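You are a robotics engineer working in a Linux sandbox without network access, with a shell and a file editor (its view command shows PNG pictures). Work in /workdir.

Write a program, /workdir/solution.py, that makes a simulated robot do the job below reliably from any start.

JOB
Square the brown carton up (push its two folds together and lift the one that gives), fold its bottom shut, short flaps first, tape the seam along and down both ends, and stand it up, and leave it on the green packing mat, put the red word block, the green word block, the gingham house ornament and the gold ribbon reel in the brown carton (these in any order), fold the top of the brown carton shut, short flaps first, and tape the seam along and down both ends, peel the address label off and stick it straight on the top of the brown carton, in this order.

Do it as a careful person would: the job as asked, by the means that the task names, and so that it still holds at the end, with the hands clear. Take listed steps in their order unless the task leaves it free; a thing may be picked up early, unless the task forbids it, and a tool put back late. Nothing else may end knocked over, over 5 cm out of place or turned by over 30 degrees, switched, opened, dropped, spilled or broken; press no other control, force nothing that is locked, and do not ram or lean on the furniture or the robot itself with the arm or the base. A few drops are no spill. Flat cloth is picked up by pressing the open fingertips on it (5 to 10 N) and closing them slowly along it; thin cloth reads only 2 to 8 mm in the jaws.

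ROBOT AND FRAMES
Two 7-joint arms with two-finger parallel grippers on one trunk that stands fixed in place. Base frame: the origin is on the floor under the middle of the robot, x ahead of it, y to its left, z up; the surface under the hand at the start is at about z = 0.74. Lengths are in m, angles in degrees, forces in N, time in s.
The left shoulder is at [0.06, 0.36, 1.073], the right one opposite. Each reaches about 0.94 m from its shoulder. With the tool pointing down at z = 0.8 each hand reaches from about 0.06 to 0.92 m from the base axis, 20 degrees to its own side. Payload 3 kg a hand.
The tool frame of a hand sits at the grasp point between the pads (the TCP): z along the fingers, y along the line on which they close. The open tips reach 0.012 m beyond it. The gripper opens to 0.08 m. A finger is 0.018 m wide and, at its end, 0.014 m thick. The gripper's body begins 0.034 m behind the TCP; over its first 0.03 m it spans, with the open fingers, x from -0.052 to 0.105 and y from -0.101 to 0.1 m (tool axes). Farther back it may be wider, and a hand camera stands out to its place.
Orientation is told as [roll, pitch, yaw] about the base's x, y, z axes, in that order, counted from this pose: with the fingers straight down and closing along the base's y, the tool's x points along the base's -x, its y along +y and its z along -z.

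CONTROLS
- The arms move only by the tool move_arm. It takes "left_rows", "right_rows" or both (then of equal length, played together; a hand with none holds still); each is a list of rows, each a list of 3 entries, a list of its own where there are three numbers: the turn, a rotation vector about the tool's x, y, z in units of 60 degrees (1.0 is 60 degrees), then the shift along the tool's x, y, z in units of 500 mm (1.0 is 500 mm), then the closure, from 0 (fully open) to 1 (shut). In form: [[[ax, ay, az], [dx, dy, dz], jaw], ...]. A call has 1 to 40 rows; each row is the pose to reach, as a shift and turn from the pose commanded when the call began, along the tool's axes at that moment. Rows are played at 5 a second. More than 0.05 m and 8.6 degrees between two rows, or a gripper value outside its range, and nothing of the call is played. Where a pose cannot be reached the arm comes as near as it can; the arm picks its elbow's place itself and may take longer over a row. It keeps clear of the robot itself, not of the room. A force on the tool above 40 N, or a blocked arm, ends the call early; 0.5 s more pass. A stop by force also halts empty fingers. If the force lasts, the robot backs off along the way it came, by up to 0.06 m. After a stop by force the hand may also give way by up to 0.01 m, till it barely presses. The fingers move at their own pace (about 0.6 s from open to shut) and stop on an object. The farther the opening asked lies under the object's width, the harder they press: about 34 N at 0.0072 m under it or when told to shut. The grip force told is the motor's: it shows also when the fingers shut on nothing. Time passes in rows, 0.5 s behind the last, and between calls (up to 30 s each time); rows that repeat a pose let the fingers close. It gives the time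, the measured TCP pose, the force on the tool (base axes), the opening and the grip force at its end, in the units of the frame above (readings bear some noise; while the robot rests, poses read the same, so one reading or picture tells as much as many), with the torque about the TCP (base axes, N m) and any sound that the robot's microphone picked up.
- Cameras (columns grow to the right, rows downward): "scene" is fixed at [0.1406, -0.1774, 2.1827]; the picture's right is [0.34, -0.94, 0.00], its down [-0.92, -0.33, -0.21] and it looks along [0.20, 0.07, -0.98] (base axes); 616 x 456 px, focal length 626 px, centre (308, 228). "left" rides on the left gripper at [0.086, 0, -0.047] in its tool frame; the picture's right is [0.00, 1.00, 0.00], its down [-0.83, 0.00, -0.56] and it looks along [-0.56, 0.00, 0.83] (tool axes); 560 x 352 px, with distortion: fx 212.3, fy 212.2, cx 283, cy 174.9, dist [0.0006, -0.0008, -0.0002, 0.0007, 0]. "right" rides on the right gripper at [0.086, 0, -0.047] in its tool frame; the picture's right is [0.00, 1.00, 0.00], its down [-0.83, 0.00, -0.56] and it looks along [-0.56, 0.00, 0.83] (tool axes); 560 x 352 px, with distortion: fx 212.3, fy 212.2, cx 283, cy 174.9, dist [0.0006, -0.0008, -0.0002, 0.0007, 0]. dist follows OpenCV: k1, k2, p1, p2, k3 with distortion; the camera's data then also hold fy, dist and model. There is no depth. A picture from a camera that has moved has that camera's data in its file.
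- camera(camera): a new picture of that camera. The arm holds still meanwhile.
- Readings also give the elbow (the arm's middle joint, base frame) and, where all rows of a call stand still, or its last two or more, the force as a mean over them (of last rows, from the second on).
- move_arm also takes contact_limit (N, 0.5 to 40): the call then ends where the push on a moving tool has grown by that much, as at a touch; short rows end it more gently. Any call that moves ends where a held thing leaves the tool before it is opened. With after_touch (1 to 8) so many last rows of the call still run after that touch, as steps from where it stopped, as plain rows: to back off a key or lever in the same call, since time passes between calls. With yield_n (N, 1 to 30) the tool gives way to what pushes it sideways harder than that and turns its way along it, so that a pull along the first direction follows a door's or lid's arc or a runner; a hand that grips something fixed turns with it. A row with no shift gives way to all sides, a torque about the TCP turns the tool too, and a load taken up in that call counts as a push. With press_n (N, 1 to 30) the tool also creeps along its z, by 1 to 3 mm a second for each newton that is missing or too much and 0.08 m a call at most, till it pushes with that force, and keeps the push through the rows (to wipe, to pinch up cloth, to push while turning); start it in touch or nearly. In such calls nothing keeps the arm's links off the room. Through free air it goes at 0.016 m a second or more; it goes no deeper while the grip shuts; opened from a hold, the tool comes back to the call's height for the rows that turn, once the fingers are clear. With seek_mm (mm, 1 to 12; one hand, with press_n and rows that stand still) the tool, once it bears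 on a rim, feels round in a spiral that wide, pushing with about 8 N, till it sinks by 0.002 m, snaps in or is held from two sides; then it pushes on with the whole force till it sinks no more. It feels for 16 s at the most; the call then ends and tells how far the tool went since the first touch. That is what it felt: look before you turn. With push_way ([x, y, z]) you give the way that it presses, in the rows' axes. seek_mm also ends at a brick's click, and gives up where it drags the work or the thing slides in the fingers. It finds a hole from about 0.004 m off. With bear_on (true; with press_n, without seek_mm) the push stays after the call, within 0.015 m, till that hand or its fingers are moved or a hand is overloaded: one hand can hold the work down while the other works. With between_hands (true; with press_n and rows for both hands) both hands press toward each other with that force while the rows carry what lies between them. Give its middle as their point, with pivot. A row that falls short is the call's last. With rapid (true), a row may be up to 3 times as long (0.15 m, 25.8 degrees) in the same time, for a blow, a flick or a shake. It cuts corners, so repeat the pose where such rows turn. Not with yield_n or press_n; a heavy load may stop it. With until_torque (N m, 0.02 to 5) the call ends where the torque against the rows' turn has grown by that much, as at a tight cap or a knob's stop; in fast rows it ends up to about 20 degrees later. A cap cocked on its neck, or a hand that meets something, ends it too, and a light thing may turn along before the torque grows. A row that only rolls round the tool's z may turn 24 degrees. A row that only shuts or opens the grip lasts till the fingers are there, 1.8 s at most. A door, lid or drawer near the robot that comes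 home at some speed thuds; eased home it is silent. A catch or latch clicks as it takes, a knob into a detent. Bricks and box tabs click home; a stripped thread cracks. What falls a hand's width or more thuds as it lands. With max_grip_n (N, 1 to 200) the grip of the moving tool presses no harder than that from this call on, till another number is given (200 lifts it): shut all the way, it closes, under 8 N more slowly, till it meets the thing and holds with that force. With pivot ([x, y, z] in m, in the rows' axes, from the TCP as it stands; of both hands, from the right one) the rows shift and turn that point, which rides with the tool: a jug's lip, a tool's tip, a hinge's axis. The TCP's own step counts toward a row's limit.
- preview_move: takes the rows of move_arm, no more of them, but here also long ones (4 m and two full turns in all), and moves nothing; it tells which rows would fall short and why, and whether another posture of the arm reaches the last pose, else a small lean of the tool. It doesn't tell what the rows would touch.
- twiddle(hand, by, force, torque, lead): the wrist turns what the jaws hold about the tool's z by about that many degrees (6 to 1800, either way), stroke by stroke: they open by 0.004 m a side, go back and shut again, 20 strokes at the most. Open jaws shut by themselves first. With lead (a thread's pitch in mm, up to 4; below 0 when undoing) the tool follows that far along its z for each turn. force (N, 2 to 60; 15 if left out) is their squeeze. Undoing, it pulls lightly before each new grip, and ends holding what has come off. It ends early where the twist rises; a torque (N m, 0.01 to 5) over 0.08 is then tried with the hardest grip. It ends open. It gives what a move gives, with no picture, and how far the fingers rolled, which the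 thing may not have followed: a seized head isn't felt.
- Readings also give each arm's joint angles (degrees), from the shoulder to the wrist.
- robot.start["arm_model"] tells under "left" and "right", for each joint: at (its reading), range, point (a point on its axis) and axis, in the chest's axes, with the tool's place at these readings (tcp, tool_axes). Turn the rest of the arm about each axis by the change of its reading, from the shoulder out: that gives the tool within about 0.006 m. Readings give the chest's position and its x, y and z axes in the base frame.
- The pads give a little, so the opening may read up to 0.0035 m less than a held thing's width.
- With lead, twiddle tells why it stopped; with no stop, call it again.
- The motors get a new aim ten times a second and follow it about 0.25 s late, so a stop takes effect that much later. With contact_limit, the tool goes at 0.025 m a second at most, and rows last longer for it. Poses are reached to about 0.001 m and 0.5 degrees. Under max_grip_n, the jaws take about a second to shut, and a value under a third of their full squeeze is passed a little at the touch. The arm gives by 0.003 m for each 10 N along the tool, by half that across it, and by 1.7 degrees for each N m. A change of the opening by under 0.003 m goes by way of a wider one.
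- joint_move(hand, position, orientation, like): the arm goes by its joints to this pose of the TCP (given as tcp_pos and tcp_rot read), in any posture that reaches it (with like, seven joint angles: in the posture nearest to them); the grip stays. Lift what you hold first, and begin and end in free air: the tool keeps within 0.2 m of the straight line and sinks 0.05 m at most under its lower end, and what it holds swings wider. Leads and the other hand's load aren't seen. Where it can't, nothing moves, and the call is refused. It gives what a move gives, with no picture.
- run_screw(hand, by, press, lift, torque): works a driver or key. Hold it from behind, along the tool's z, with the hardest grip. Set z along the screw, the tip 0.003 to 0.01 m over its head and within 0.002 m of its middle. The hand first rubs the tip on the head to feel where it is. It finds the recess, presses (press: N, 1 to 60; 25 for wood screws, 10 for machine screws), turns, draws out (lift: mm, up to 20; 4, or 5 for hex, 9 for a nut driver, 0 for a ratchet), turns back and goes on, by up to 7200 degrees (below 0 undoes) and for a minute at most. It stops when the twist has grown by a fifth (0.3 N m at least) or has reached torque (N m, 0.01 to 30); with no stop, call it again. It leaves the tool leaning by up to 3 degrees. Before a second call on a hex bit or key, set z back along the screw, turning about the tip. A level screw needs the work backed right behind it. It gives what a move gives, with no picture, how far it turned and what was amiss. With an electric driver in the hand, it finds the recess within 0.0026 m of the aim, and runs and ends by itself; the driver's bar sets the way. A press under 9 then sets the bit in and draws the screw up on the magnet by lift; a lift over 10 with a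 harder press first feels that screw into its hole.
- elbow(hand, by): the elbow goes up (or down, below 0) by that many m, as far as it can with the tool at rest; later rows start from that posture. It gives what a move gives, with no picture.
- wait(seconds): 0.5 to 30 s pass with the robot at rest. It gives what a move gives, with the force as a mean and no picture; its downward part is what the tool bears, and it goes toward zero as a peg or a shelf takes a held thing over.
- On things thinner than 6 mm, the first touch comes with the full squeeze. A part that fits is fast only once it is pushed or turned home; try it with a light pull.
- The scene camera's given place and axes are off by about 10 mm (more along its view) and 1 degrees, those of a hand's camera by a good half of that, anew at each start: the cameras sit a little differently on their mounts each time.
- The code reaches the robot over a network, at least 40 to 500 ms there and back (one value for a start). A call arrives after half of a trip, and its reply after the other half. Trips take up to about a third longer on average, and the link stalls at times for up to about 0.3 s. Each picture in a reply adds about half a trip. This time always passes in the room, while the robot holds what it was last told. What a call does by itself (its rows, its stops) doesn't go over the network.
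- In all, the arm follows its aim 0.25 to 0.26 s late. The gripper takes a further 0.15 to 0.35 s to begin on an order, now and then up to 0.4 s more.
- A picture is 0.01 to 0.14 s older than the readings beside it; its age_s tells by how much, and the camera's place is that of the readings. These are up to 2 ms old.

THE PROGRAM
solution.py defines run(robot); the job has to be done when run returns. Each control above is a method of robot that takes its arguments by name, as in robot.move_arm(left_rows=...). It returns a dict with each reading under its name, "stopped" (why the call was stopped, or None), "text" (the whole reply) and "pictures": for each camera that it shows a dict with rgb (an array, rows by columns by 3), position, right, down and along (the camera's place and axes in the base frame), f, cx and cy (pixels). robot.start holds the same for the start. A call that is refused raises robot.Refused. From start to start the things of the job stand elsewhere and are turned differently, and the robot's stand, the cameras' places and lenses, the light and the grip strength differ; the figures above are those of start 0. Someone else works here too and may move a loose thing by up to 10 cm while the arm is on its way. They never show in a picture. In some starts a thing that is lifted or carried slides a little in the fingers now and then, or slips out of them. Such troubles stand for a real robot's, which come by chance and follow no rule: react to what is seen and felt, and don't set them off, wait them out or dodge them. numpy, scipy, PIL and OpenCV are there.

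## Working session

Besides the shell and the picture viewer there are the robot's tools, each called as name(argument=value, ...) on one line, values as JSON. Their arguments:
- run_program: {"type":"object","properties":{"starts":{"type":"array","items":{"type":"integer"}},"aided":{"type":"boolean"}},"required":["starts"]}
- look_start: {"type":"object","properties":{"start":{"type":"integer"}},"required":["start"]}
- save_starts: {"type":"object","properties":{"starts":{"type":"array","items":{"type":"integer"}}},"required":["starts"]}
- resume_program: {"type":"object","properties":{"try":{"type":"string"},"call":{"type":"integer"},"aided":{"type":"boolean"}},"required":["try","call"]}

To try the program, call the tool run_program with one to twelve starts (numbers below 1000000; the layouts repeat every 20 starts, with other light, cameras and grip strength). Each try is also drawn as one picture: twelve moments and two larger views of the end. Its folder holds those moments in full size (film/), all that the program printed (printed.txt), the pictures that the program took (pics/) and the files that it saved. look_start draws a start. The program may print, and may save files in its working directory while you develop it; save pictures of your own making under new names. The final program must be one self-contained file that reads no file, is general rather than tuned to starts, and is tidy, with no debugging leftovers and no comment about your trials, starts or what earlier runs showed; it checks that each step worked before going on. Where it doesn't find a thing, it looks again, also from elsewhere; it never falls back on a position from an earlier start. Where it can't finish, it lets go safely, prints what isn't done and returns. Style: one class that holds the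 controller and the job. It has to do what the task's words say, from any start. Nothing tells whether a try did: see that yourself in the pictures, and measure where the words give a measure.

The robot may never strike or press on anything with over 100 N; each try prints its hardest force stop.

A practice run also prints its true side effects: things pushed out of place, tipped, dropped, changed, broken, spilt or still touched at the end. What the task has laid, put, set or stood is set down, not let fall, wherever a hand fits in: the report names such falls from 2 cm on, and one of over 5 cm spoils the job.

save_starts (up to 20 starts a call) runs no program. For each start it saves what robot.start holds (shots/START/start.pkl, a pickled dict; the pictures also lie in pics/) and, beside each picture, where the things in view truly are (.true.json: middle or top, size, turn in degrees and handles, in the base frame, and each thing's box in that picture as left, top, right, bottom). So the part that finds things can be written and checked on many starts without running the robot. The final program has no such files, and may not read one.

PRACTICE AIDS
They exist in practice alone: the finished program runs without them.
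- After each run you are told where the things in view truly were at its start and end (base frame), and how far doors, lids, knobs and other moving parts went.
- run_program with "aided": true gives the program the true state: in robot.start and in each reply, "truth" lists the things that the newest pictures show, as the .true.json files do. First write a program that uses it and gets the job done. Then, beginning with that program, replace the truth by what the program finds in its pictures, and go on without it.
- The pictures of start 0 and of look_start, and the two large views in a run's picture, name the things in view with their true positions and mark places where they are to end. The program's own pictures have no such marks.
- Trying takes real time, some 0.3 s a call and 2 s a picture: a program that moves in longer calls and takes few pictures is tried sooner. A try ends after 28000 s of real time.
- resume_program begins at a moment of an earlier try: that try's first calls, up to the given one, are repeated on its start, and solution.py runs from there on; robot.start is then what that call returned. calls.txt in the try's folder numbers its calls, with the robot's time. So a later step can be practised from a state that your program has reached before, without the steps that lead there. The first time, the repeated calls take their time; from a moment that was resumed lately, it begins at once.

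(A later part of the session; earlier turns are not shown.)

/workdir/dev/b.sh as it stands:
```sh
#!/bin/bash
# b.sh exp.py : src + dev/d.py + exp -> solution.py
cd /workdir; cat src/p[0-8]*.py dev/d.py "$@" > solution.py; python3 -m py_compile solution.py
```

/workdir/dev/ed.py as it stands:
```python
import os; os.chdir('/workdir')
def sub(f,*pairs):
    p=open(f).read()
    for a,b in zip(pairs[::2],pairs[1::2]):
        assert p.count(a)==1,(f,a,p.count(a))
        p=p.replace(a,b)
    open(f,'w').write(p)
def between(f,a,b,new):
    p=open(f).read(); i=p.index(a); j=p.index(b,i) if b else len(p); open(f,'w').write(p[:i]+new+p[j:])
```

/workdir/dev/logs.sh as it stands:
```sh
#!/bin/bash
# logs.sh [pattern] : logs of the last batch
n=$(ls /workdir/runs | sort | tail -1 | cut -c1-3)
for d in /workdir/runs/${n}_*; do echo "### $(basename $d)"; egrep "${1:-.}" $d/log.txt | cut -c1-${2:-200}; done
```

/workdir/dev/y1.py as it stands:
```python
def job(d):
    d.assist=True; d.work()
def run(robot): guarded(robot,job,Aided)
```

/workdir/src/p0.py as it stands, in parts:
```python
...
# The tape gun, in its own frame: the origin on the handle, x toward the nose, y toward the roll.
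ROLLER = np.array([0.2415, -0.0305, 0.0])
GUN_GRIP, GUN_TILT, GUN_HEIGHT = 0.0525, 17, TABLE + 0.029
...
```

run_program(starts=[49,41], aided=true)

```text
start 49: the program ran to its end; ended at 100 s after 47 calls; force stops 0; side effects: none; picture: runs/060_start49/film.png
truly, at the start (base frame, m): brown carton middle [0.625, -0.002, 0.742], turned -91.0 degrees; green packing mat top [0.516, -0.085, 0.74], turned -90.0 degrees; red word block middle [0.438, 0.134, 0.758], turned -152.0 degrees; brown carton inside top [0.58, -0.002, 0.818], turned -91.0 degrees; green word block middle [0.446, 0.38, 0.758], turned 58.0 degrees; gingham house ornament middle [0.552, 0.314, 0.751], turned -9.0 degrees; gold ribbon reel middle [0.391, 0.261, 0.754], turned -7.0 degrees; address label middle [0.693, 0.223, 0.815], turned -82.0 degrees; brown carton front bottom flap middle [0.536, -0.001, 0.742], turned to 0.0 degrees (shut 90.0, open 0.0); brown carton left bottom flap middle [0.54, 0.034, 0.748], turned to 0.0 degrees (shut 90.0, open 0.0); brown carton back bottom flap middle [0.534, -0.151, 0.751], turned to 0.0 degrees (shut 90.0, open 0.0); label feeder middle [0.731, 0.228, 0.777], turned -82.0 degrees; brown carton left wall middle [0.625, 0.033, 0.748], turned to 2.0 degrees (shut 90.0, open 0.0); brown carton back wall middle [0.623, -0.152, 0.751], turned to 178.0 degrees (shut 90.0, open 0.0); red tape gun middle [0.521, -0.325, 0.769], turned 3.0 degrees; brown carton left top flap middle [0.71, 0.032, 0.748], turned to 0.0 degrees (shut 90.0, open 0.0)
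truly, at the end (base frame, m): green packing mat top [0.516, -0.085, 0.74], turned -90.0 degrees; red word block middle [0.438, 0.134, 0.758], turned -152.0 degrees; brown carton inside top [0.58, -0.002, 0.818], turned -91.0 degrees; green word block middle [0.446, 0.38, 0.758], turned 58.0 degrees; gingham house ornament middle [0.552, 0.314, 0.751], turned -9.0 degrees; gold ribbon reel middle [0.391, 0.261, 0.754], turned -7.0 degrees; address label middle [0.693, 0.223, 0.815], turned -82.0 degrees; red tape gun middle [0.519, -0.325, 0.769], turned 3.0 degrees; brown carton right bottom flap middle [0.537, -0.186, 0.744], turned to -0.0 degrees (shut 90.0, open 0.0); brown carton back bottom flap middle [0.534, -0.151, 0.751], turned to 0.0 degrees (shut 90.0, open 0.0); brown carton back wall middle [0.623, -0.152, 0.751], turned to 178.0 degrees (shut 90.0, open 0.0); brown carton right top flap middle [0.707, -0.188, 0.744], turned to -0.0 degrees (shut 90.0, open 0.0); brown carton back top flap middle [0.712, -0.153, 0.751], turned to 0.0 degrees (shut 90.0, open 0.0); red t-shirt middle [0.476, -0.763, 0.762], its own corners (two of the hem, then the upper outer ends) [[0.532, -0.717, 0.756], [0.529, -0.749, 0.741], [0.473, -0.734, 0.741], [0.53, -0.866, 0.741]], the middle of its top edge [0.442, -0.779, 0.744], 23% lying open; label feeder middle [0.731, 0.228, 0.777], turned -82.0 degrees
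truly, parts that move: brown carton front bottom flap turns from 90 (shut) to 0 (open) degrees: 0 at the start, 0 to 0 on the way, 0 at the end; brown carton left bottom flap turns from 90 (shut) to 0 (open) degrees: 0 at the start, 0 to 0 on the way, 0 at the end; brown carton back bottom flap turns from 90 (shut) to 0 (open) degrees: 0 at the start, 0 to 0 on the way, 0 at the end; brown carton left wall turns from 90 (shut) to 0 (open) degrees: 2 at the start, 2 to 2 on the way, 2 at the end; brown carton back wall turns from 90 (shut) to 0 (open) degrees: 178 at the start, 178 to 178 on the way, 178 at the end; brown carton left top flap turns from 90 (shut) to 0 (open) degrees: 0 at the start, 0 to 0 on the way, 0 at the end; brown carton front top flap turns from 90 (shut) to 0 (open) degrees: 0 at the start, 0 to 0 on the way, 0 at the end; brown carton back top flap turns from 90 (shut) to 0 (open) degrees: 0 at the start, 0 to 0 on the way, 0 at the end

start 41: the program ran to its end; ended at 96 s after 47 calls; force stops 0; side effects: none; picture: runs/060_start41/film.png
truly, at the start (base frame, m): brown carton middle [0.397, -0.161, 0.742], turned -73.0 degrees; green packing mat top [0.466, -0.185, 0.74], turned -90.0 degrees; red word block middle [0.34, 0.088, 0.758], turned -98.0 degrees; brown carton inside top [0.354, -0.174, 0.818], turned -73.0 degrees; green word block middle [0.342, 0.201, 0.758], turned 87.0 degrees; gingham house ornament middle [0.513, 0.035, 0.751], turned -8.0 degrees; gold ribbon reel middle [0.44, 0.174, 0.754], turned -46.0 degrees; address label middle [0.633, 0.122, 0.815], turned -73.0 degrees; label feeder middle [0.669, 0.134, 0.777], turned -73.0 degrees; brown carton back top flap middle [0.526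, -0.278, 0.751], turned to 0.0 degrees (shut 90.0, open 0.0); carton leaflet middle [0.827, -0.265, 0.873], turned -84.0 degrees; red tape gun middle [0.493, -0.475, 0.769], turned -8.0 degrees; brown carton back wall middle [0.441, -0.304, 0.751], turned to 178.0 degrees (shut 90.0, open 0.0); brown carton front top flap middle [0.482, -0.134, 0.742], turned to 0.0 degrees (shut 90.0, open 0.0); brown carton back bottom flap middle [0.356, -0.33, 0.751], turned to 0.0 degrees (shut 90.0, open 0.0); brown carton left top flap middle [0.468, -0.102, 0.748], turned to 0.0 degrees (shut 90.0, open 0.0)
truly, at the end (base frame, m): brown carton middle [0.397, -0.161, 0.742], turned -73.0 degrees; green packing mat top [0.466, -0.185, 0.74], turned -90.0 degrees; red word block middle [0.34, 0.088, 0.758], turned -98.0 degrees; brown carton inside top [0.354, -0.174, 0.818], turned -73.0 degrees; green word block middle [0.342, 0.201, 0.758], turned 87.0 degrees; gingham house ornament middle [0.513, 0.035, 0.751], turned -8.0 degrees; gold ribbon reel middle [0.44, 0.174, 0.754], turned -46.0 degrees; address label middle [0.633, 0.122, 0.815], turned -73.0 degrees; red tape gun middle [0.493, -0.474, 0.769], turned -8.0 degrees; brown carton right wall middle [0.451, -0.338, 0.744], turned to 2.0 degrees (shut 90.0, open 0.0); brown carton back bottom flap middle [0.356, -0.33, 0.751], turned to 0.0 degrees (shut 90.0, open 0.0); brown carton back wall middle [0.441, -0.304, 0.751], turned to 178.0 degrees (shut 90.0, open 0.0); brown carton right top flap middle [0.532, -0.312, 0.744], turned to -0.0 degrees (shut 90.0, open 0.0); brown carton back top flap middle [0.526, -0.278, 0.751], turned to 0.0 degrees (shut 90.0, open 0.0); label feeder middle [0.669, 0.134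, 0.777], turned -73.0 degrees; red t-shirt middle [0.427, -0.862, 0.762], its own corners (two of the hem, then the upper outer ends) [[0.483, -0.817, 0.756], [0.48, -0.849, 0.741], [0.423, -0.834, 0.741], [0.48, -0.966, 0.741]], the middle of its top edge [0.392, -0.878, 0.744], 23% lying open
truly, parts that move: brown carton back top flap turns from 90 (shut) to 0 (open) degrees: 0 at the start, 0 to 0 on the way, 0 at the end; brown carton back wall turns from 90 (shut) to 0 (open) degrees: 178 at the start, 178 to 178 on the way, 178 at the end; brown carton front top flap turns from 90 (shut) to 0 (open) degrees: 0 at the start, 0 to 0 on the way, 0 at the end; brown carton back bottom flap turns from 90 (shut) to 0 (open) degrees: 0 at the start, 0 to 0 on the way, 0 at the end; brown carton left top flap turns from 90 (shut) to 0 (open) degrees: 0 at the start, 0 to 0 on the way, 0 at the end; brown carton left wall turns from 90 (shut) to 0 (open) degrees: 2 at the start, 2 to 2 on the way, 2 at the end; brown carton left bottom flap turns from 90 (shut) to 0 (open) degrees: 0 at the start, 0 to 0 on the way, 0 at the end; brown carton front bottom flap turns from 90 (shut) to 0 (open) degrees: 0 at the start, 0 to 0 on the way, 0 at the end
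```

```bash
cd /workdir; dev/logs.sh
```

```text
### 060_start41
#15 cal 0.22 [0.,-0.1] [0.466,-0.185,0.]
#16 before [-24,-21,-1,139,0,61,-25] handle in tool [53.,66.8,310.8] centre [-42.,70.8,311.3] -8.000 0 [0.398,-0.479,0.769] 0.080
#18   gun True 0.83 [0.397,-0.478] -7 err [-1.,1.,0.]
#21   gun True 0.73 [0.397,-0.478] -7 err [-1.,1.,0.]
#28 lifted [-17,-35,-2,153,2,45,-12] handle in tool [49.6,0.,-15.3] centre [-39.2,18.1,13.6] -8.000 1 [0.397,-0.48,1.098] 0.022
#30 pose [-2,-12,-9,142,54,105,6] handle in tool [49.8,0.2,-16.1] centre [-39.2,17.2,13.8] 37.000 91 [0.367,-0.253,1.149] 0.022
#32 pose [7,24,1,97,68,98,25] handle in tool [50.,-0.3,-15.7] centre [-38.9,17.4,13.3] 37.000 91 [0.591,-0.096,1.152] 0.022
#34 pose [11,49,1,67,64,101,54] handle in tool [47.5,0.7,-15.5] centre [-41.7,17.8,14.6] 53.000 91 [0.678,-0.034,1.066] 0.022
#36 pose [10,40,-1,80,59,108,73] handle in tool [49.3,0.,-15.8] centre [-39.1,17.8,13.5] -147.000 91 [0.638,-0.063,1.077] 0.022
#38 pose [-10,4,-15,156,46,98,-55] handle in tool [49.4,0.2,-16.3] centre [-39.4,17.2,13.3] 36.000 90 [0.258,-0.33,0.963] 0.022
#40 pose [-17,-18,-20,149,34,117,-20] handle in tool [49.9,-0.2,-15.1] centre [-38.9,17.6,13.2] 36.000 91 [0.254,-0.393,1.123] 0.022
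#47 back [-13,-19,-13,159,3,23,-20] handle in tool [116.9,49.6,183.3] centre [27.4,66.5,210.7] -8.000 0 [0.398,-0.478,0.769] 0.080
#47 END t=95
### 060_start49
#15   green True 1.63 [0.445,0.375] 59 err [-1.,-5.,1.]
#15   ornament True 1.81 [0.551,0.309] 80 err [-1.,-5.,-1.]
#15 cal 0.14 [-0.6,-0.9] [0.515,-0.086,0.]
#16 before [-12,-26,-1,144,0,62,-12] handle in tool [22.5,98.6,311.7] centre [-70.6,120.4,311.9] 3.000 0 [0.428,-0.347,0.769] 0.080
#18   gun True 0.80 [0.429,-0.347] 3 err [1.,0.,0.]
#21   gun True 0.75 [0.429,-0.347] 3 err [1.,-0.,0.]
#28 lifted [-2,-32,4,151,4,44,-4] handle in tool [52.7,1.,-16.7] centre [-37.2,17.9,10.7] 3.000 0 [0.426,-0.346,1.099] 0.022
#30 pose [5,-13,-15,142,54,104,7] handle in tool [51.8,-0.4,-16.3] centre [-37.4,17.7,10.8] 35.000 90 [0.363,-0.254,1.152] 0.022
#32 pose [12,24,-5,97,70,99,24] handle in tool [51.6,-0.1,-15.9] centre [-37.9,17.5,11.7] 35.000 90 [0.589,-0.096,1.156] 0.022
#34 pose [14,49,-4,67,67,103,54] handle in tool [52.3,-0.9,-16.4] centre [-37.6,17.5,11.6] 38.000 90 [0.676,-0.035,1.071] 0.022
#36 pose [14,40,-6,80,62,110,72] handle in tool [51.7,-0.3,-15.4] centre [-37.1,17.6,12.2] -146.000 90 [0.637,-0.062,1.08] 0.022
#38 pose [-5,3,-20,157,46,98,-55] handle in tool [52.3,0.4,-16.6] centre [-37.2,17.3,11.6] 35.000 90 [0.254,-0.33,0.965] 0.022
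#40 pose [-10,-20,-27,150,33,116,-18] handle in tool [52.1,-0.3,-15.8] centre [-37.4,16.4,12.6] 35.000 90 [0.251,-0.394,1.125] 0.022
#47 back [-12,-20,9,160,13,22,-18] handle in tool [109.8,50.6,184.5] centre [19.8,67.3,211.9] 3.000 0 [0.426,-0.347,0.769] 0.080
#47 END t=99
```

```bash
cd /workdir; PYTHONPATH=dev python3 - <<'E'
from ed import *
sub('src/p0.py','[0.2415, -0.0305','[0.236, -0.0305')
E
dev/b.sh dev/y1.py
```

```text
(no output)
```

run_program(starts=[42,49,50,45], aided=true)

```text
start 42: the program ran to its end; ended at 428 s after 186 calls; force stops 0; side effects: order gun is still touched; picture: runs/061_start42/film.png
truly, at the start (base frame, m): brown carton middle [0.488, -0.127, 0.742], turned -106.0 degrees; green packing mat top [0.516, -0.135, 0.74], turned -90.0 degrees; red word block middle [0.375, 0.141, 0.758], turned 21.0 degrees; brown carton inside top [0.445, -0.115, 0.818], turned -106.0 degrees; green word block middle [0.399, 0.253, 0.758], turned -101.0 degrees; gingham house ornament middle [0.517, 0.154, 0.751], turned 92.0 degrees; gold ribbon reel middle [0.527, 0.248, 0.754], turned 137.0 degrees; address label middle [0.654, 0.127, 0.815], turned -86.0 degrees; brown carton back top flap middle [0.533, -0.295, 0.751], turned to 0.0 degrees (shut 90.0, open 0.0); red tape gun middle [0.599, -0.453, 0.769], turned -3.0 degrees; brown carton front top flap middle [0.574, -0.151, 0.742], turned to 0.0 degrees (shut 90.0, open 0.0); brown carton left top flap middle [0.579, -0.116, 0.748], turned to 0.0 degrees (shut 90.0, open 0.0); brown carton back wall middle [0.448, -0.271, 0.751], turned to 178.0 degrees (shut 90.0, open 0.0); label feeder middle [0.692, 0.129, 0.777], turned -86.0 degrees; brown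 carton left wall middle [0.497, -0.093, 0.748], turned to 2.0 degrees (shut 90.0, open 0.0); carton leaflet middle [0.892, -0.148, 0.873], turned -86.0 degrees
truly, at the end (base frame, m): brown carton middle [0.5, -0.064, 0.866], turned -145.0 degrees; red word block middle [0.375, 0.141, 0.758], turned 21.0 degrees; brown carton inside top [0.544, -0.127, 0.911], turned -145.0 degrees; green word block middle [0.399, 0.253, 0.758], turned -101.0 degrees; gingham house ornament middle [0.517, 0.154, 0.751], turned 92.0 degrees; gold ribbon reel middle [0.527, 0.248, 0.754], turned 137.0 degrees; address label middle [0.654, 0.127, 0.815], turned -86.0 degrees; red tape gun middle [0.698, -0.02, 1.048], turned 36.0 degrees; brown carton front bottom flap middle [0.516, -0.088, 0.942], turned to 50.2 degrees (shut 90.0, open 0.0); brown carton right bottom flap middle [0.482, -0.172, 0.911], turned to 93.0 degrees (shut 90.0, open 0.0); brown carton back bottom flap middle [0.567, -0.169, 0.942], turned to 50.0 degrees (shut 90.0, open 0.0); brown carton right wall middle [0.45, -0.193, 0.866], turned to 88.0 degrees (shut 90.0, open 0.0); brown carton left bottom flap middle [0.601, -0.085, 0.912], turned to 92.4 degrees (shut 90.0, open 0.0); brown carton back wall middle [0.584, -0.193, 0.866], turned to 92.0 degrees (shut 90.0, open 0.0); brown carton left wall middle [0.633, -0.064, 0.866], turned to 88.0 degrees (shut 90.0, open 0.0); brown carton right top flap middle [0.45, -0.193, 0.782], turned to 0.0 degrees (shut 90.0, open 0.0)
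truly, parts that move: brown carton back top flap turns from 90 (shut) to 0 (open) degrees: 0 at the start, 0 to 1.8 on the way, 1.1 at the end; brown carton front top flap turns from 90 (shut) to 0 (open) degrees: 0 at the start, 0 to 0.9 on the way, 0.9 at the end; brown carton left top flap turns from 90 (shut) to 0 (open) degrees: 0 at the start, 0 to 0 on the way, 0 at the end; brown carton back wall turns from 90 (shut) to 0 (open) degrees: 178 at the start, 45 to 178 on the way, 92 at the end; brown carton left wall turns from 90 (shut) to 0 (open) degrees: 2 at the start, 2 to 135 on the way, 88 at the end; brown carton back bottom flap turns from 90 (shut) to 0 (open) degrees: 0 at the start, -85 to 87.2 on the way, 50 at the end; brown carton left bottom flap turns from 90 (shut) to 0 (open) degrees: 0 at the start, 0 to 155.5 on the way, 92.4 at the end; brown carton front bottom flap turns from 90 (shut) to 0 (open) degrees: 0 at the start, -85.4 to 87.6 on the way, 50.2 at the end
Trying again, because a pose is out of reach.
Stopped, because a pose is out of reach. Not done: tape its bottom, stand it up, open its top, put the red word block in, put the green word block in, put the gingham house ornament in, put the gold ribbon reel in, fold its top shut, tape its top, leave it on the mat, stick the label on, press the label down.
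The hands are not clear, because a pose is out of reach.

start 49: the program ran to its end; ended at 699 s after 309 calls; force stops 0; side effects: none; picture: runs/061_start49/film.png
truly, at the start (base frame, m): brown carton middle [0.625, -0.002, 0.742], turned -91.0 degrees; green packing mat top [0.516, -0.085, 0.74], turned -90.0 degrees; red word block middle [0.438, 0.134, 0.758], turned -152.0 degrees; brown carton inside top [0.58, -0.002, 0.818], turned -91.0 degrees; green word block middle [0.446, 0.38, 0.758], turned 58.0 degrees; gingham house ornament middle [0.552, 0.314, 0.751], turned -9.0 degrees; gold ribbon reel middle [0.391, 0.261, 0.754], turned -7.0 degrees; address label middle [0.693, 0.223, 0.815], turned -82.0 degrees; brown carton front bottom flap middle [0.536, -0.001, 0.742], turned to 0.0 degrees (shut 90.0, open 0.0); brown carton left bottom flap middle [0.54, 0.034, 0.748], turned to 0.0 degrees (shut 90.0, open 0.0); brown carton back bottom flap middle [0.534, -0.151, 0.751], turned to 0.0 degrees (shut 90.0, open 0.0); label feeder middle [0.731, 0.228, 0.777], turned -82.0 degrees; brown carton left wall middle [0.625, 0.033, 0.748], turned to 2.0 degrees (shut 90.0, open 0.0); brown carton back wall middle [0.623, -0.152, 0.751], turned to 178.0 degrees (shut 90.0, open 0.0); red tape gun middle [0.521, -0.325, 0.769], turned 3.0 degrees; brown carton left top flap middle [0.71, 0.032, 0.748], turned to 0.0 degrees (shut 90.0, open 0.0)
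truly, at the end (base frame, m): brown carton middle [0.502, -0.068, 0.866], turned -143.0 degrees; red word block middle [0.438, 0.134, 0.758], turned -152.0 degrees; brown carton inside top [0.548, -0.13, 0.911], turned -143.0 degrees; green word block middle [0.446, 0.38, 0.758], turned 58.0 degrees; gingham house ornament middle [0.552, 0.314, 0.751], turned -9.0 degrees; gold ribbon reel middle [0.391, 0.261, 0.754], turned -7.0 degrees; address label middle [0.693, 0.223, 0.815], turned -82.0 degrees; brown carton right bottom flap middle [0.488, -0.176, 0.912], turned to 91.3 degrees (shut 90.0, open 0.0); brown carton back bottom flap middle [0.573, -0.17, 0.942], turned to 49.9 degrees (shut 90.0, open 0.0); brown carton right wall middle [0.456, -0.198, 0.866], turned to 88.7 degrees (shut 90.0, open 0.0); brown carton back wall middle [0.591, -0.194, 0.866], turned to 91.3 degrees (shut 90.0, open 0.0); red tape gun middle [0.517, -0.322, 0.769], turned 4.0 degrees; brown carton front bottom flap middle [0.519, -0.092, 0.942], turned to 49.3 degrees (shut 90.0, open 0.0); brown carton right top flap middle [0.456, -0.198, 0.782], turned to -0.0 degrees (shut 90.0, open 0.0); brown carton back top flap middle [0.59, -0.193, 0.778], turned to 0.9 degrees (shut 90.0, open 0.0); brown carton left bottom flap middle [0.605, -0.086, 0.912], turned to 92.2 degrees (shut 90.0, open 0.0)
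truly, parts that move: brown carton front bottom flap turns from 90 (shut) to 0 (open) degrees: 0 at the start, -85.1 to 86.3 on the way, 49.3 at the end; brown carton left bottom flap turns from 90 (shut) to 0 (open) degrees: 0 at the start, 0 to 155.6 on the way, 92.2 at the end; brown carton back bottom flap turns from 90 (shut) to 0 (open) degrees: 0 at the start, -85.5 to 87.2 on the way, 49.9 at the end; brown carton left wall turns from 90 (shut) to 0 (open) degrees: 2 at the start, 2 to 135 on the way, 88.7 at the end; brown carton back wall turns from 90 (shut) to 0 (open) degrees: 178 at the start, 45 to 178 on the way, 91.3 at the end; brown carton left top flap turns from 90 (shut) to 0 (open) degrees: 0 at the start, 0 to 0 on the way, 0 at the end; brown carton front top flap turns from 90 (shut) to 0 (open) degrees: 0 at the start, 0 to 1.4 on the way, 1.1 at the end; brown carton back top flap turns from 90 (shut) to 0 (open) degrees: 0 at the start, -0.1 to 1.6 on the way, 0.9 at the end
Trying again, because something is in the way of the hands.
Trying again, because a pose is out of reach.
Trying again, because a pose is out of reach.
Trying again, because a pose is out of reach.
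Stopped, because a pose is out of reach. Not done: tape its bottom, stand it up, open its top, put the red word block in, put the green word block in, put the gingham house ornament in, put the gold ribbon reel in, fold its top shut, tape its top, leave it on the mat, stick the label on, press the label down.

start 50: the program ran to its end; ended at 466 s after 211 calls; force stops 0; side effects: order gun is still touched; picture: runs/061_start50/film.png
truly, at the start (base frame, m): brown carton middle [0.549, -0.182, 0.742], turned 6.0 degrees; green packing mat top [0.566, -0.185, 0.74], turned -90.0 degrees; red word block middle [0.475, 0.095, 0.758], turned 58.0 degrees; brown carton inside top [0.554, -0.226, 0.818], turned 6.0 degrees; green word block middle [0.484, 0.217, 0.758], turned 165.0 degrees; gingham house ornament middle [0.595, 0.064, 0.751], turned 74.0 degrees; gold ribbon reel middle [0.602, 0.153, 0.754], turned 19.0 degrees; address label middle [0.726, 0.142, 0.815], turned -93.0 degrees; brown carton back bottom flap middle [0.708, -0.254, 0.751], turned to 0.0 degrees (shut 90.0, open 0.0); brown carton front bottom flap middle [0.559, -0.27, 0.742], turned to 0.0 degrees (shut 90.0, open 0.0); brown carton left bottom flap middle [0.524, -0.27, 0.748], turned to 0.0 degrees (shut 90.0, open 0.0); brown carton back wall middle [0.698, -0.166, 0.751], turned to 178.0 degrees (shut 90.0, open 0.0); brown carton left wall middle [0.514, -0.186, 0.748], turned to 2.0 degrees (shut 90.0, open 0.0); brown carton back top flap middle [0.689, -0.077, 0.751], turned to 0.0 degrees (shut 90.0, open 0.0); brown carton front top flap middle [0.54, -0.093, 0.742], turned to 0.0 degrees (shut 90.0, open 0.0); brown carton left top flap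 middle [0.505, -0.101, 0.748], turned to 0.0 degrees (shut 90.0, open 0.0)
truly, at the end (base frame, m): brown carton middle [0.495, -0.08, 0.866], turned -145.0 degrees; red word block middle [0.475, 0.095, 0.758], turned 58.0 degrees; brown carton inside top [0.539, -0.142, 0.911], turned -145.0 degrees; green word block middle [0.484, 0.217, 0.758], turned 165.0 degrees; gingham house ornament middle [0.595, 0.064, 0.751], turned 74.0 degrees; gold ribbon reel middle [0.602, 0.153, 0.754], turned 19.0 degrees; address label middle [0.726, 0.142, 0.815], turned -93.0 degrees; red tape gun middle [0.693, -0.033, 1.045], turned 39.0 degrees; brown carton front bottom flap middle [0.511, -0.103, 0.942], turned to 49.2 degrees (shut 90.0, open 0.0); brown carton right bottom flap middle [0.478, -0.186, 0.913], turned to 91.0 degrees (shut 90.0, open 0.0); brown carton back bottom flap middle [0.564, -0.183, 0.942], turned to 49.1 degrees (shut 90.0, open 0.0); brown carton right wall middle [0.447, -0.208, 0.866], turned to 88.8 degrees (shut 90.0, open 0.0); brown carton left bottom flap middle [0.598, -0.1, 0.911], turned to 93.5 degrees (shut 90.0, open 0.0); brown carton back wall middle [0.581, -0.207, 0.866], turned to 91.2 degrees (shut 90.0, open 0.0); brown carton left wall middle [0.629, -0.079, 0.866], turned to 88.8 degrees (shut 90.0, open 0.0); brown carton right top flap middle [0.447, -0.208, 0.782], turned to 0.0 degrees (shut 90.0, open 0.0)
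truly, parts that move: brown carton back bottom flap turns from 90 (shut) to 0 (open) degrees: 0 at the start, -86.5 to 86.1 on the way, 49.1 at the end; brown carton front bottom flap turns from 90 (shut) to 0 (open) degrees: 0 at the start, -84.5 to 86.1 on the way, 49.2 at the end; brown carton left bottom flap turns from 90 (shut) to 0 (open) degrees: 0 at the start, 0 to 157.8 on the way, 93.5 at the end; brown carton back wall turns from 90 (shut) to 0 (open) degrees: 178 at the start, 45 to 178 on the way, 91.2 at the end; brown carton left wall turns from 90 (shut) to 0 (open) degrees: 2 at the start, 2 to 135 on the way, 88.8 at the end; brown carton back top flap turns from 90 (shut) to 0 (open) degrees: 0 at the start, 0 to 1.5 on the way, 1 at the end; brown carton front top flap turns from 90 (shut) to 0 (open) degrees: 0 at the start, 0 to 1 on the way, 1 at the end; brown carton left top flap turns from 90 (shut) to 0 (open) degrees: 0 at the start, 0 to 0.4 on the way, 0.3 at the end
Trying again, because a pose is out of reach.
Stopped, because a pose is out of reach. Not done: tape its bottom, stand it up, open its top, put the red word block in, put the green word block in, put the gingham house ornament in, put the gold ribbon reel in, fold its top shut, tape its top, leave it on the mat, stick the label on, press the label down.
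The hands are not clear, because a pose is out of reach.

start 45: the program ran to its end; ended at 389 s after 186 calls; force stops 0; side effects: order gun is still touched; picture: runs/061_start45/film.png
truly, at the start (base frame, m): green packing mat top [0.466, -0.135, 0.74], turned -90.0 degrees; red word block middle [0.505, 0.267, 0.758], turned 0.0 degrees; brown carton inside top [0.372, -0.055, 0.818], turned -56.0 degrees; green word block middle [0.331, 0.302, 0.758], turned 72.0 degrees; gingham house ornament middle [0.526, 0.181, 0.751], turned 36.0 degrees; gold ribbon reel middle [0.347, 0.184, 0.754], turned -24.0 degrees; address label middle [0.68, 0.126, 0.815], turned -60.0 degrees; brown carton back wall middle [0.492, -0.154, 0.751], turned to 178.0 degrees (shut 90.0, open 0.0); brown carton back top flap middle [0.566, -0.105, 0.751], turned to 0.0 degrees (shut 90.0, open 0.0); brown carton front top flap middle [0.483, 0.02, 0.742], turned to 0.0 degrees (shut 90.0, open 0.0); brown carton left wall middle [0.389, -0.001, 0.748], turned to 2.0 degrees (shut 90.0, open 0.0); brown carton left top flap middle [0.46, 0.047, 0.748], turned to 0.0 degrees (shut 90.0, open 0.0); brown carton back bottom flap middle [0.419, -0.204, 0.751], turned to 0.0 degrees (shut 90.0, open 0.0); brown carton front bottom flap middle [0.335, -0.08, 0.742], turned to 0.0 degrees (shut 90.0, open 0.0); brown carton left bottom flap middle [0.319, -0.048, 0.748], turned to 0.0 degrees (shut 90.0, open 0.0); label feeder middle [0.713, 0.145, 0.777], turned -60.0 degrees
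truly, at the end (base frame, m): brown carton middle [0.495, -0.063, 0.866], turned -145.0 degrees; green packing mat top [0.466, -0.135, 0.74], turned -90.0 degrees; red word block middle [0.505, 0.267, 0.758], turned 0.0 degrees; brown carton inside top [0.539, -0.125, 0.911], turned -145.0 degrees; green word block middle [0.331, 0.302, 0.758], turned 72.0 degrees; gingham house ornament middle [0.526, 0.181, 0.751], turned 36.0 degrees; address label middle [0.68, 0.126, 0.815], turned -60.0 degrees; red tape gun middle [0.694, -0.016, 1.044], turned 36.0 degrees; brown carton right bottom flap middle [0.478, -0.17, 0.914], turned to 89.3 degrees (shut 90.0, open 0.0); brown carton front bottom flap middle [0.511, -0.086, 0.943], turned to 47.9 degrees (shut 90.0, open 0.0); brown carton back bottom flap middle [0.563, -0.167, 0.942], turned to 49.0 degrees (shut 90.0, open 0.0); brown carton right wall middle [0.446, -0.191, 0.866], turned to 88.2 degrees (shut 90.0, open 0.0); brown carton left bottom flap middle [0.597, -0.083, 0.91], turned to 94.1 degrees (shut 90.0, open 0.0); brown carton back wall middle [0.58, -0.191, 0.866], turned to 91.8 degrees (shut 90.0, open 0.0); brown carton left wall middle [0.629, -0.062, 0.866], turned to 88.2 degrees (shut 90.0, open 0.0); brown carton right top flap middle [0.446, -0.191, 0.782], turned to -0.0 degrees (shut 90.0, open 0.0)
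truly, parts that move: brown carton back wall turns from 90 (shut) to 0 (open) degrees: 178 at the start, 45 to 178 on the way, 91.8 at the end; brown carton back top flap turns from 90 (shut) to 0 (open) degrees: 0 at the start, 0 to 1.7 on the way, 0.5 at the end; brown carton front top flap turns from 90 (shut) to 0 (open) degrees: 0 at the start, 0 to 1.5 on the way, 1.5 at the end; brown carton left wall turns from 90 (shut) to 0 (open) degrees: 2 at the start, 2 to 135 on the way, 88.2 at the end; brown carton left top flap turns from 90 (shut) to 0 (open) degrees: 0 at the start, 0 to 0 on the way, 0 at the end; brown carton back bottom flap turns from 90 (shut) to 0 (open) degrees: 0 at the start, -84.1 to 85.9 on the way, 49 at the end; brown carton front bottom flap turns from 90 (shut) to 0 (open) degrees: 0 at the start, -87.3 to 85.3 on the way, 47.9 at the end; brown carton left bottom flap turns from 90 (shut) to 0 (open) degrees: 0 at the start, 0 to 159 on the way, 94.1 at the end
Trying again, because a pose is out of reach.
Stopped, because a pose is out of reach. Not done: tape its bottom, stand it up, open its top, put the red word block in, put the green word block in, put the gingham house ornament in, put the gold ribbon reel in, fold its top shut, tape its top, leave it on the mat, stick the label on, press the label down.
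The hands are not clear, because a pose is out of reach.
```

```bash
cd /workdir; dev/logs.sh '==|TROUBLE|EXC|END|!' 230
```

```text
### 061_start42
#0 == survey t=0
#15 == square_up t=23
#85 == turn_bottom_up t=180
#117 == fold_shut t=257
#169 == tape t=388
#184  ! left hand out of reach, approached as far as the arm can: row 7 (row 7: the arm would meet the other arm; short by 0.02 m and 0.0 degrees)
#184 TROUBLE a pose is out of reach [('tape', 1107), ('tape_seam', 1075), ('move', 307)] [30,15,28,113,-46,49,92] [9,46,3,64,64,104,61] bbf=50 bw=92 fbf=50 lbf=92 lw=88 rbf=93 rw=88
#185  ! left hand out of reach, approached as far as the arm can: row 2 (row 2: the arm would meet the other arm; short by 0.005 m and 0.0 degrees)
#186  ! left hand out of reach, approached as far as the arm can: row 1 (row 1: the arm would meet the other arm; short by 0.007 m and 0.0 degrees)
#186 END t=427
### 061_start45
#0 == survey t=0
#15 == square_up t=20
#85 == turn_bottom_up t=165
#117 == fold_shut t=234
#169 == tape t=352
#184  ! left hand out of reach, approached as far as the arm can: row 8 (row 8: the arm would meet the other arm; short by 0.012 m and 0.0 degrees)
#184 TROUBLE a pose is out of reach [('tape', 1107), ('tape_seam', 1075), ('move', 307)] [31,19,28,107,-47,51,92] [4,46,13,66,58,100,62] bbf=49 bw=91 fbf=47 lbf=94 lw=88 rbf=89 rw=88
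#185  ! left hand out of reach, approached as far as the arm can: row 2 (row 2: the arm would meet the other arm; short by 0.008 m and 0.0 degrees)
#186  ! left hand out of reach, approached as far as the arm can: row 1 (row 1: the arm would meet the other arm; short by 0.007 m and 0.0 degrees)
#186 END t=389
### 061_start49
#0 == survey t=0
#15 == square_up t=23
#45 TROUBLE something is in the way of the hands [('square_up', 789), ('raise_walls', 799)] [20,40,2,112,-3,29,-66] [-5,35,11,122,10,23,86] bw=178 lw=2
#109 == turn_bottom_up t=228
#141 == fold_shut t=304
#193 == tape t=431
#208  ! left hand out of reach, approached as far as the arm can: row 6 (row 6: the arm would meet the other arm; short by 0.019 m and 0.0 degrees)
#208 TROUBLE a pose is out of reach [('tape', 1107), ('tape_seam', 1075), ('move', 307)] [29,10,29,119,-46,47,93] [15,45,-7,66,69,106,59] bbf=50 bw=90 fbf=49 lbf=92 lw=89 rbf=91 rw=89
#238  ! left hand out of reach, approached as far as the arm can: row 6 (row 6: the arm would meet the other arm; short by 0.023 m and 0.0 degrees)
#238 TROUBLE a pose is out of reach [('tape', 1107), ('tape_seam', 1075), ('move', 307)] [28,10,29,119,-45,46,92] [17,45,-10,66,71,107,59] bbf=50 bw=91 fbf=49 lbf=92 lw=89 rbf=91 rw=89
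#268  ! left hand out of reach, approached as far as the arm can: row 6 (row 6: the arm would meet the other arm; short by 0.024 m and 0.0 degrees)
#268 TROUBLE a pose is out of reach [('tape', 1107), ('tape_seam', 1075), ('move', 307)] [27,10,30,119,-46,47,94] [16,46,-7,64,70,108,59] bbf=50 bw=91 fbf=49 lbf=92 lw=88 rbf=91 rw=88
#298  ! left hand out of reach, approached as far as the arm can: row 5 (row 5: the arm would meet the other arm; short by 0.021 m and 0.0 degrees)
#298 TROUBLE a pose is out of reach [('tape', 1107), ('tape_seam', 1075), ('move', 307)] [26,7,30,122,-44,47,94] [22,50,-19,59,78,113,60] bbf=50 bw=91 fbf=49 ftf=1 lbf=92 lw=89 rbf=91 rw=89
#309 END t=698
### 061_start50
#0 == survey t=0
#15 == square_up t=20
#110 == turn_bottom_up t=231
#142 == fold_shut t=304
#194 == tape t=429
#209  ! left hand out of reach, approached as far as the arm can: row 7 (row 7: the arm would meet the other arm; short by 0.006 m and 0.0 degrees)
#209 TROUBLE a pose is out of reach [('tape', 1107), ('tape_seam', 1075), ('move', 307)] [30,19,30,108,-48,52,93] [3,45,12,67,58,102,61] bbf=49 bw=91 fbf=49 lbf=93 lw=88 rbf=91 rw=88
#210  ! left hand out of reach, approached as far as the arm can: row 1 (row 1: the arm would meet the other arm; short by 0.004 m and 0.0 degrees)
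#211  ! left hand out of reach, approached as far as the arm can: row 1 (row 1: the arm would meet the other arm; short by 0.007 m and 0.0 degrees)
#211 END t=466
```

```bash
cd /workdir; ls runs/061_start42 runs/061_start42/film | grep -v '^p[0-9]' | tr '\n' ' '; dev/logs.sh 'carton|flat|cal|True|False' 170 | grep -v gun
```

```text
runs/061_start42: calls.txt film film.png log.txt look_081.pkl look_097.pkl look_113.pkl look_125.pkl look_137.pkl look_153.pkl look_165.pkl pics printed.txt solution.py state_015_survey.pkl state_085_square_up.pkl state_117_turn_bottom_up.pkl state_169_fold_shut.pkl truth.jsonl  runs/061_start42/film: 00_0s.png 01_23s.png 02_71s.png 03_95s.png 04_115s.png 05_146s.png 06_173s.png 07_220s.png 08_262s.png 09_308s.png 10_382s.png 11_428s.png ### 061_start42
#15 cal 0.22 [1.2,0.7] [0.517,-0.134,0.]
#19   flat 1.17 [0.469,-0.198] -105 err [2.5,0.9] 0.5
#30   flat 1.13 [0.49,-0.142] -88 err [5.5,1.2] 0.2
#85   carton 0.61 0.61 [0.486,-0.164] -90 moved [-5.,-4.] [-3, -9, -1, 0] err [0.1,0.9] -0.8 [0, 0, 0, 0] w90
#101   carton 0.63 0.63 [0.489,-0.139] -90 moved [-1.,1.] [-4, -8, 0, -1] err [-0.5,1.2] -0.5 [0, 0, 0, 0] w90
#117   carton 0.86 0.86 [0.493,-0.141] -89 moved [3.,-1.] [0, -2, -3, 0] err [0.9,-1.] 0.5 [0, 0, 0, 0] w90
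#129   carton 0.81 0.81 [0.494,-0.143] -83 moved [2.,-4.] [-53, -47, -6, -1] err [2.7,-3.5] -0.3 [-47, -47, 0, 0] w94
#141   carton 1.00 1.00 [0.493,-0.14] -82 moved [1.,0.] [-50, -46, 91, 91] err [1.3,-0.1] -0.1 [-47, -47, 92, 93] w91
#157   carton 1.02 1.02 [0.541,-0.13] -144 moved [1.,0.] [-47, -46, 91, 90] err [1.3,0.1] 0.0 [-47, -47, 92, 93] w90
#169   carton 0.67 0.67 [0.545,-0.128] -144 moved [5.,2.] [49, 55, 85, 90] err [2.5,0.4] 0.1 [50, 50, 92, 93] w92
### 061_start45
#15 cal 0.29 [0.7,0.4] [0.467,-0.135,0.]
#19   flat 1.02 [0.45,-0.093] -57 err [-0.3,-0.5] -1.2
#30   flat 1.17 [0.48,-0.111] -86 err [-0.9,0.] -1.2
#85   carton 0.59 0.59 [0.487,-0.128] -85 moved [5.,0.] [0, -9, -1, -1] err [3.4,1.] -0.4 [0, 0, 0, 0] w90
#101   carton 0.59 0.59 [0.488,-0.139] -90 moved [-2.,1.] [-4, -8, -1, -1] err [-1.2,0.5] -0.1 [0, 0, 0, 0] w90
#117   carton 0.80 0.80 [0.492,-0.141] -89 moved [2.,-1.] [-1, -2, -6, -1] err [1.7,-1.5] -0.3 [0, 0, 0, 0] w91
#129   carton 0.81 0.81 [0.5,-0.142] -82 moved [9.,-2.] [-52, -47, -7, -1] err [3.1,-3.7] -0.4 [-48, -46, 0, 0] w94
#141   carton 1.00 1.00 [0.499,-0.141] -82 moved [3.,-3.] [-51, -45, 93, 88] err [1.6,-0.1] 0.1 [-48, -46, 94, 89] w90
#157   carton 1.00 1.00 [0.541,-0.13] -145 moved [1.,-0.] [-48, -46, 93, 86] err [-0.3,-0.3] -0.3 [-48, -46, 94, 89] w90
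#169   carton 0.71 0.71 [0.539,-0.126] -144 moved [-2.,4.] [47, 49, 94, 86] err [1.1,0.6] 0.3 [47, 49, 94, 89] w91
### 061_start49
#15   green True 1.63 [0.445,0.375] 59 err [-1.,-5.,1.]
#15   ornament True 1.81 [0.55,0.309] 81 err [-2.,-5.,0.]
#15 cal 0.13 [-0.5,-0.8] [0.515,-0.086,0.]
#19   flat 1.05 [0.621,-0.079] -90 err [-1.6,-1.] 0.5
#41   flat 1.07 [0.621,-0.079] -90 err [-1.3,-1.] 0.6
#52   flat 1.10 [0.621,-0.079] -90 err [-1.3,-1.] 0.4
#109   carton 0.58 0.58 [0.623,-0.094] -90 moved [2.,3.] [-3, 9, 0, 0] err [-0.9,-1.6] 0.5 [0, 0, 0, 0] w89
#125   carton 0.57 0.57 [0.489,-0.142] -89 moved [-1.,-2.] [-2, -8, -1, 0] err [-1.,-1.8] 0.1 [0, 0, 0, 0] w89
#141   carton 0.84 0.84 [0.498,-0.14] -90 moved [3.,-0.] [0, -1, -1, -1] err [0.5,-0.1] -0.6 [0, 0, 0, 0] w89
#153   carton 0.87 0.87 [0.499,-0.143] -83 moved [2.,-3.] [-52, -49, -6, 0] err [1.3,-3.8] -0.3 [-47, -47, 0, 0] w92
#165   carton 0.98 0.98 [0.498,-0.141] -82 moved [1.,-2.] [-47, -47, 90, 90] err [0.6,-1.8] 0.3 [-47, -47, 92, 91] w90
#181   carton 1.05 1.05 [0.541,-0.131] -144 moved [1.,-1.] [-47, -49, 92, 88] err [0.8,-1.6] 0.5 [-47, -47, 92, 91] w90
#193   carton 0.73 0.73 [0.538,-0.133] -145 moved [-2.,-4.] [47, 50, 83, 85] err [0.1,-1.4] 0.1 [49, 50, 92, 91] w90
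#223   carton 0.76 0.76 [0.539,-0.132] -144 moved [1.,-1.] [47, 50, 173, 181] err [0.4,-1.3] 0.8 [49, 50, 92, 91] w91
#253   carton 0.76 0.76 [0.542,-0.132] -144 moved [3.,-1.] [47, 50, 171, 181] err [0.5,-1.2] 0.2 [49, 50, 92, 91] w91
#283   carton 0.77 0.77 [0.547,-0.132] -143 moved [5.,-1.] [47, 50, 174, 181] err [0.,-2.] 0.1 [49, 50, 92, 91] w91
### 061_start50
#15 cal 0.19 [0.1,0.3] [0.566,-0.185,0.]
#19   flat 1.28 [0.625,-0.172] 6 err [1.4,1.9] 0.2
#31   flat 1.16 [0.552,-0.238] -94 err [0.,0.9] -0.0
#42   flat 1.12 [0.551,-0.23] -111 err [1.2,0.1] 0.8
#53   flat 1.10 [0.548,-0.226] -114 err [1.2,0.4] 0.4
#110   carton 0.45 0.45 [0.541,-0.241] -115 moved [0.,2.] [-3, 7, -1, 0] err [-0.,1.] -0.5 [0, 0, 0, 0] w90
#126   carton 0.56 0.56 [0.49,-0.14] -89 moved [0.,0.] [-1, -1, 0, 0] err [0.,-0.1] 0.4 [0, 0, 0, 0] w90
#142   carton 0.85 0.85 [0.492,-0.14] -89 moved [2.,-0.] [0, -1, -2, 0] err [0.4,-0.9] 0.3 [0, 0, 0, 0] w90
#154   carton 0.80 0.80 [0.493,-0.143] -82 moved [1.,-4.] [-47, -46, -4, -3] err [2.,-3.1] -0.4 [-47, -48, 0, 0] w94
#166   carton 0.99 0.99 [0.492,-0.141] -82 moved [1.,-1.] [-47, -46, 91, 90] err [1.3,-0.3] 0.3 [-47, -48, 93, 91] w90
#182   carton 1.01 1.01 [0.541,-0.139] -145 moved [1.,1.] [-45, -46, 92, 88] err [1.5,0.4] -0.4 [-46, -48, 93, 91] w90
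#194   carton 0.68 0.68 [0.54,-0.142] -144 moved [1.,-3.] [47, 50, 93, 86] err [2.1,1.1] 0.1 [49, 49, 93, 91] w91
```

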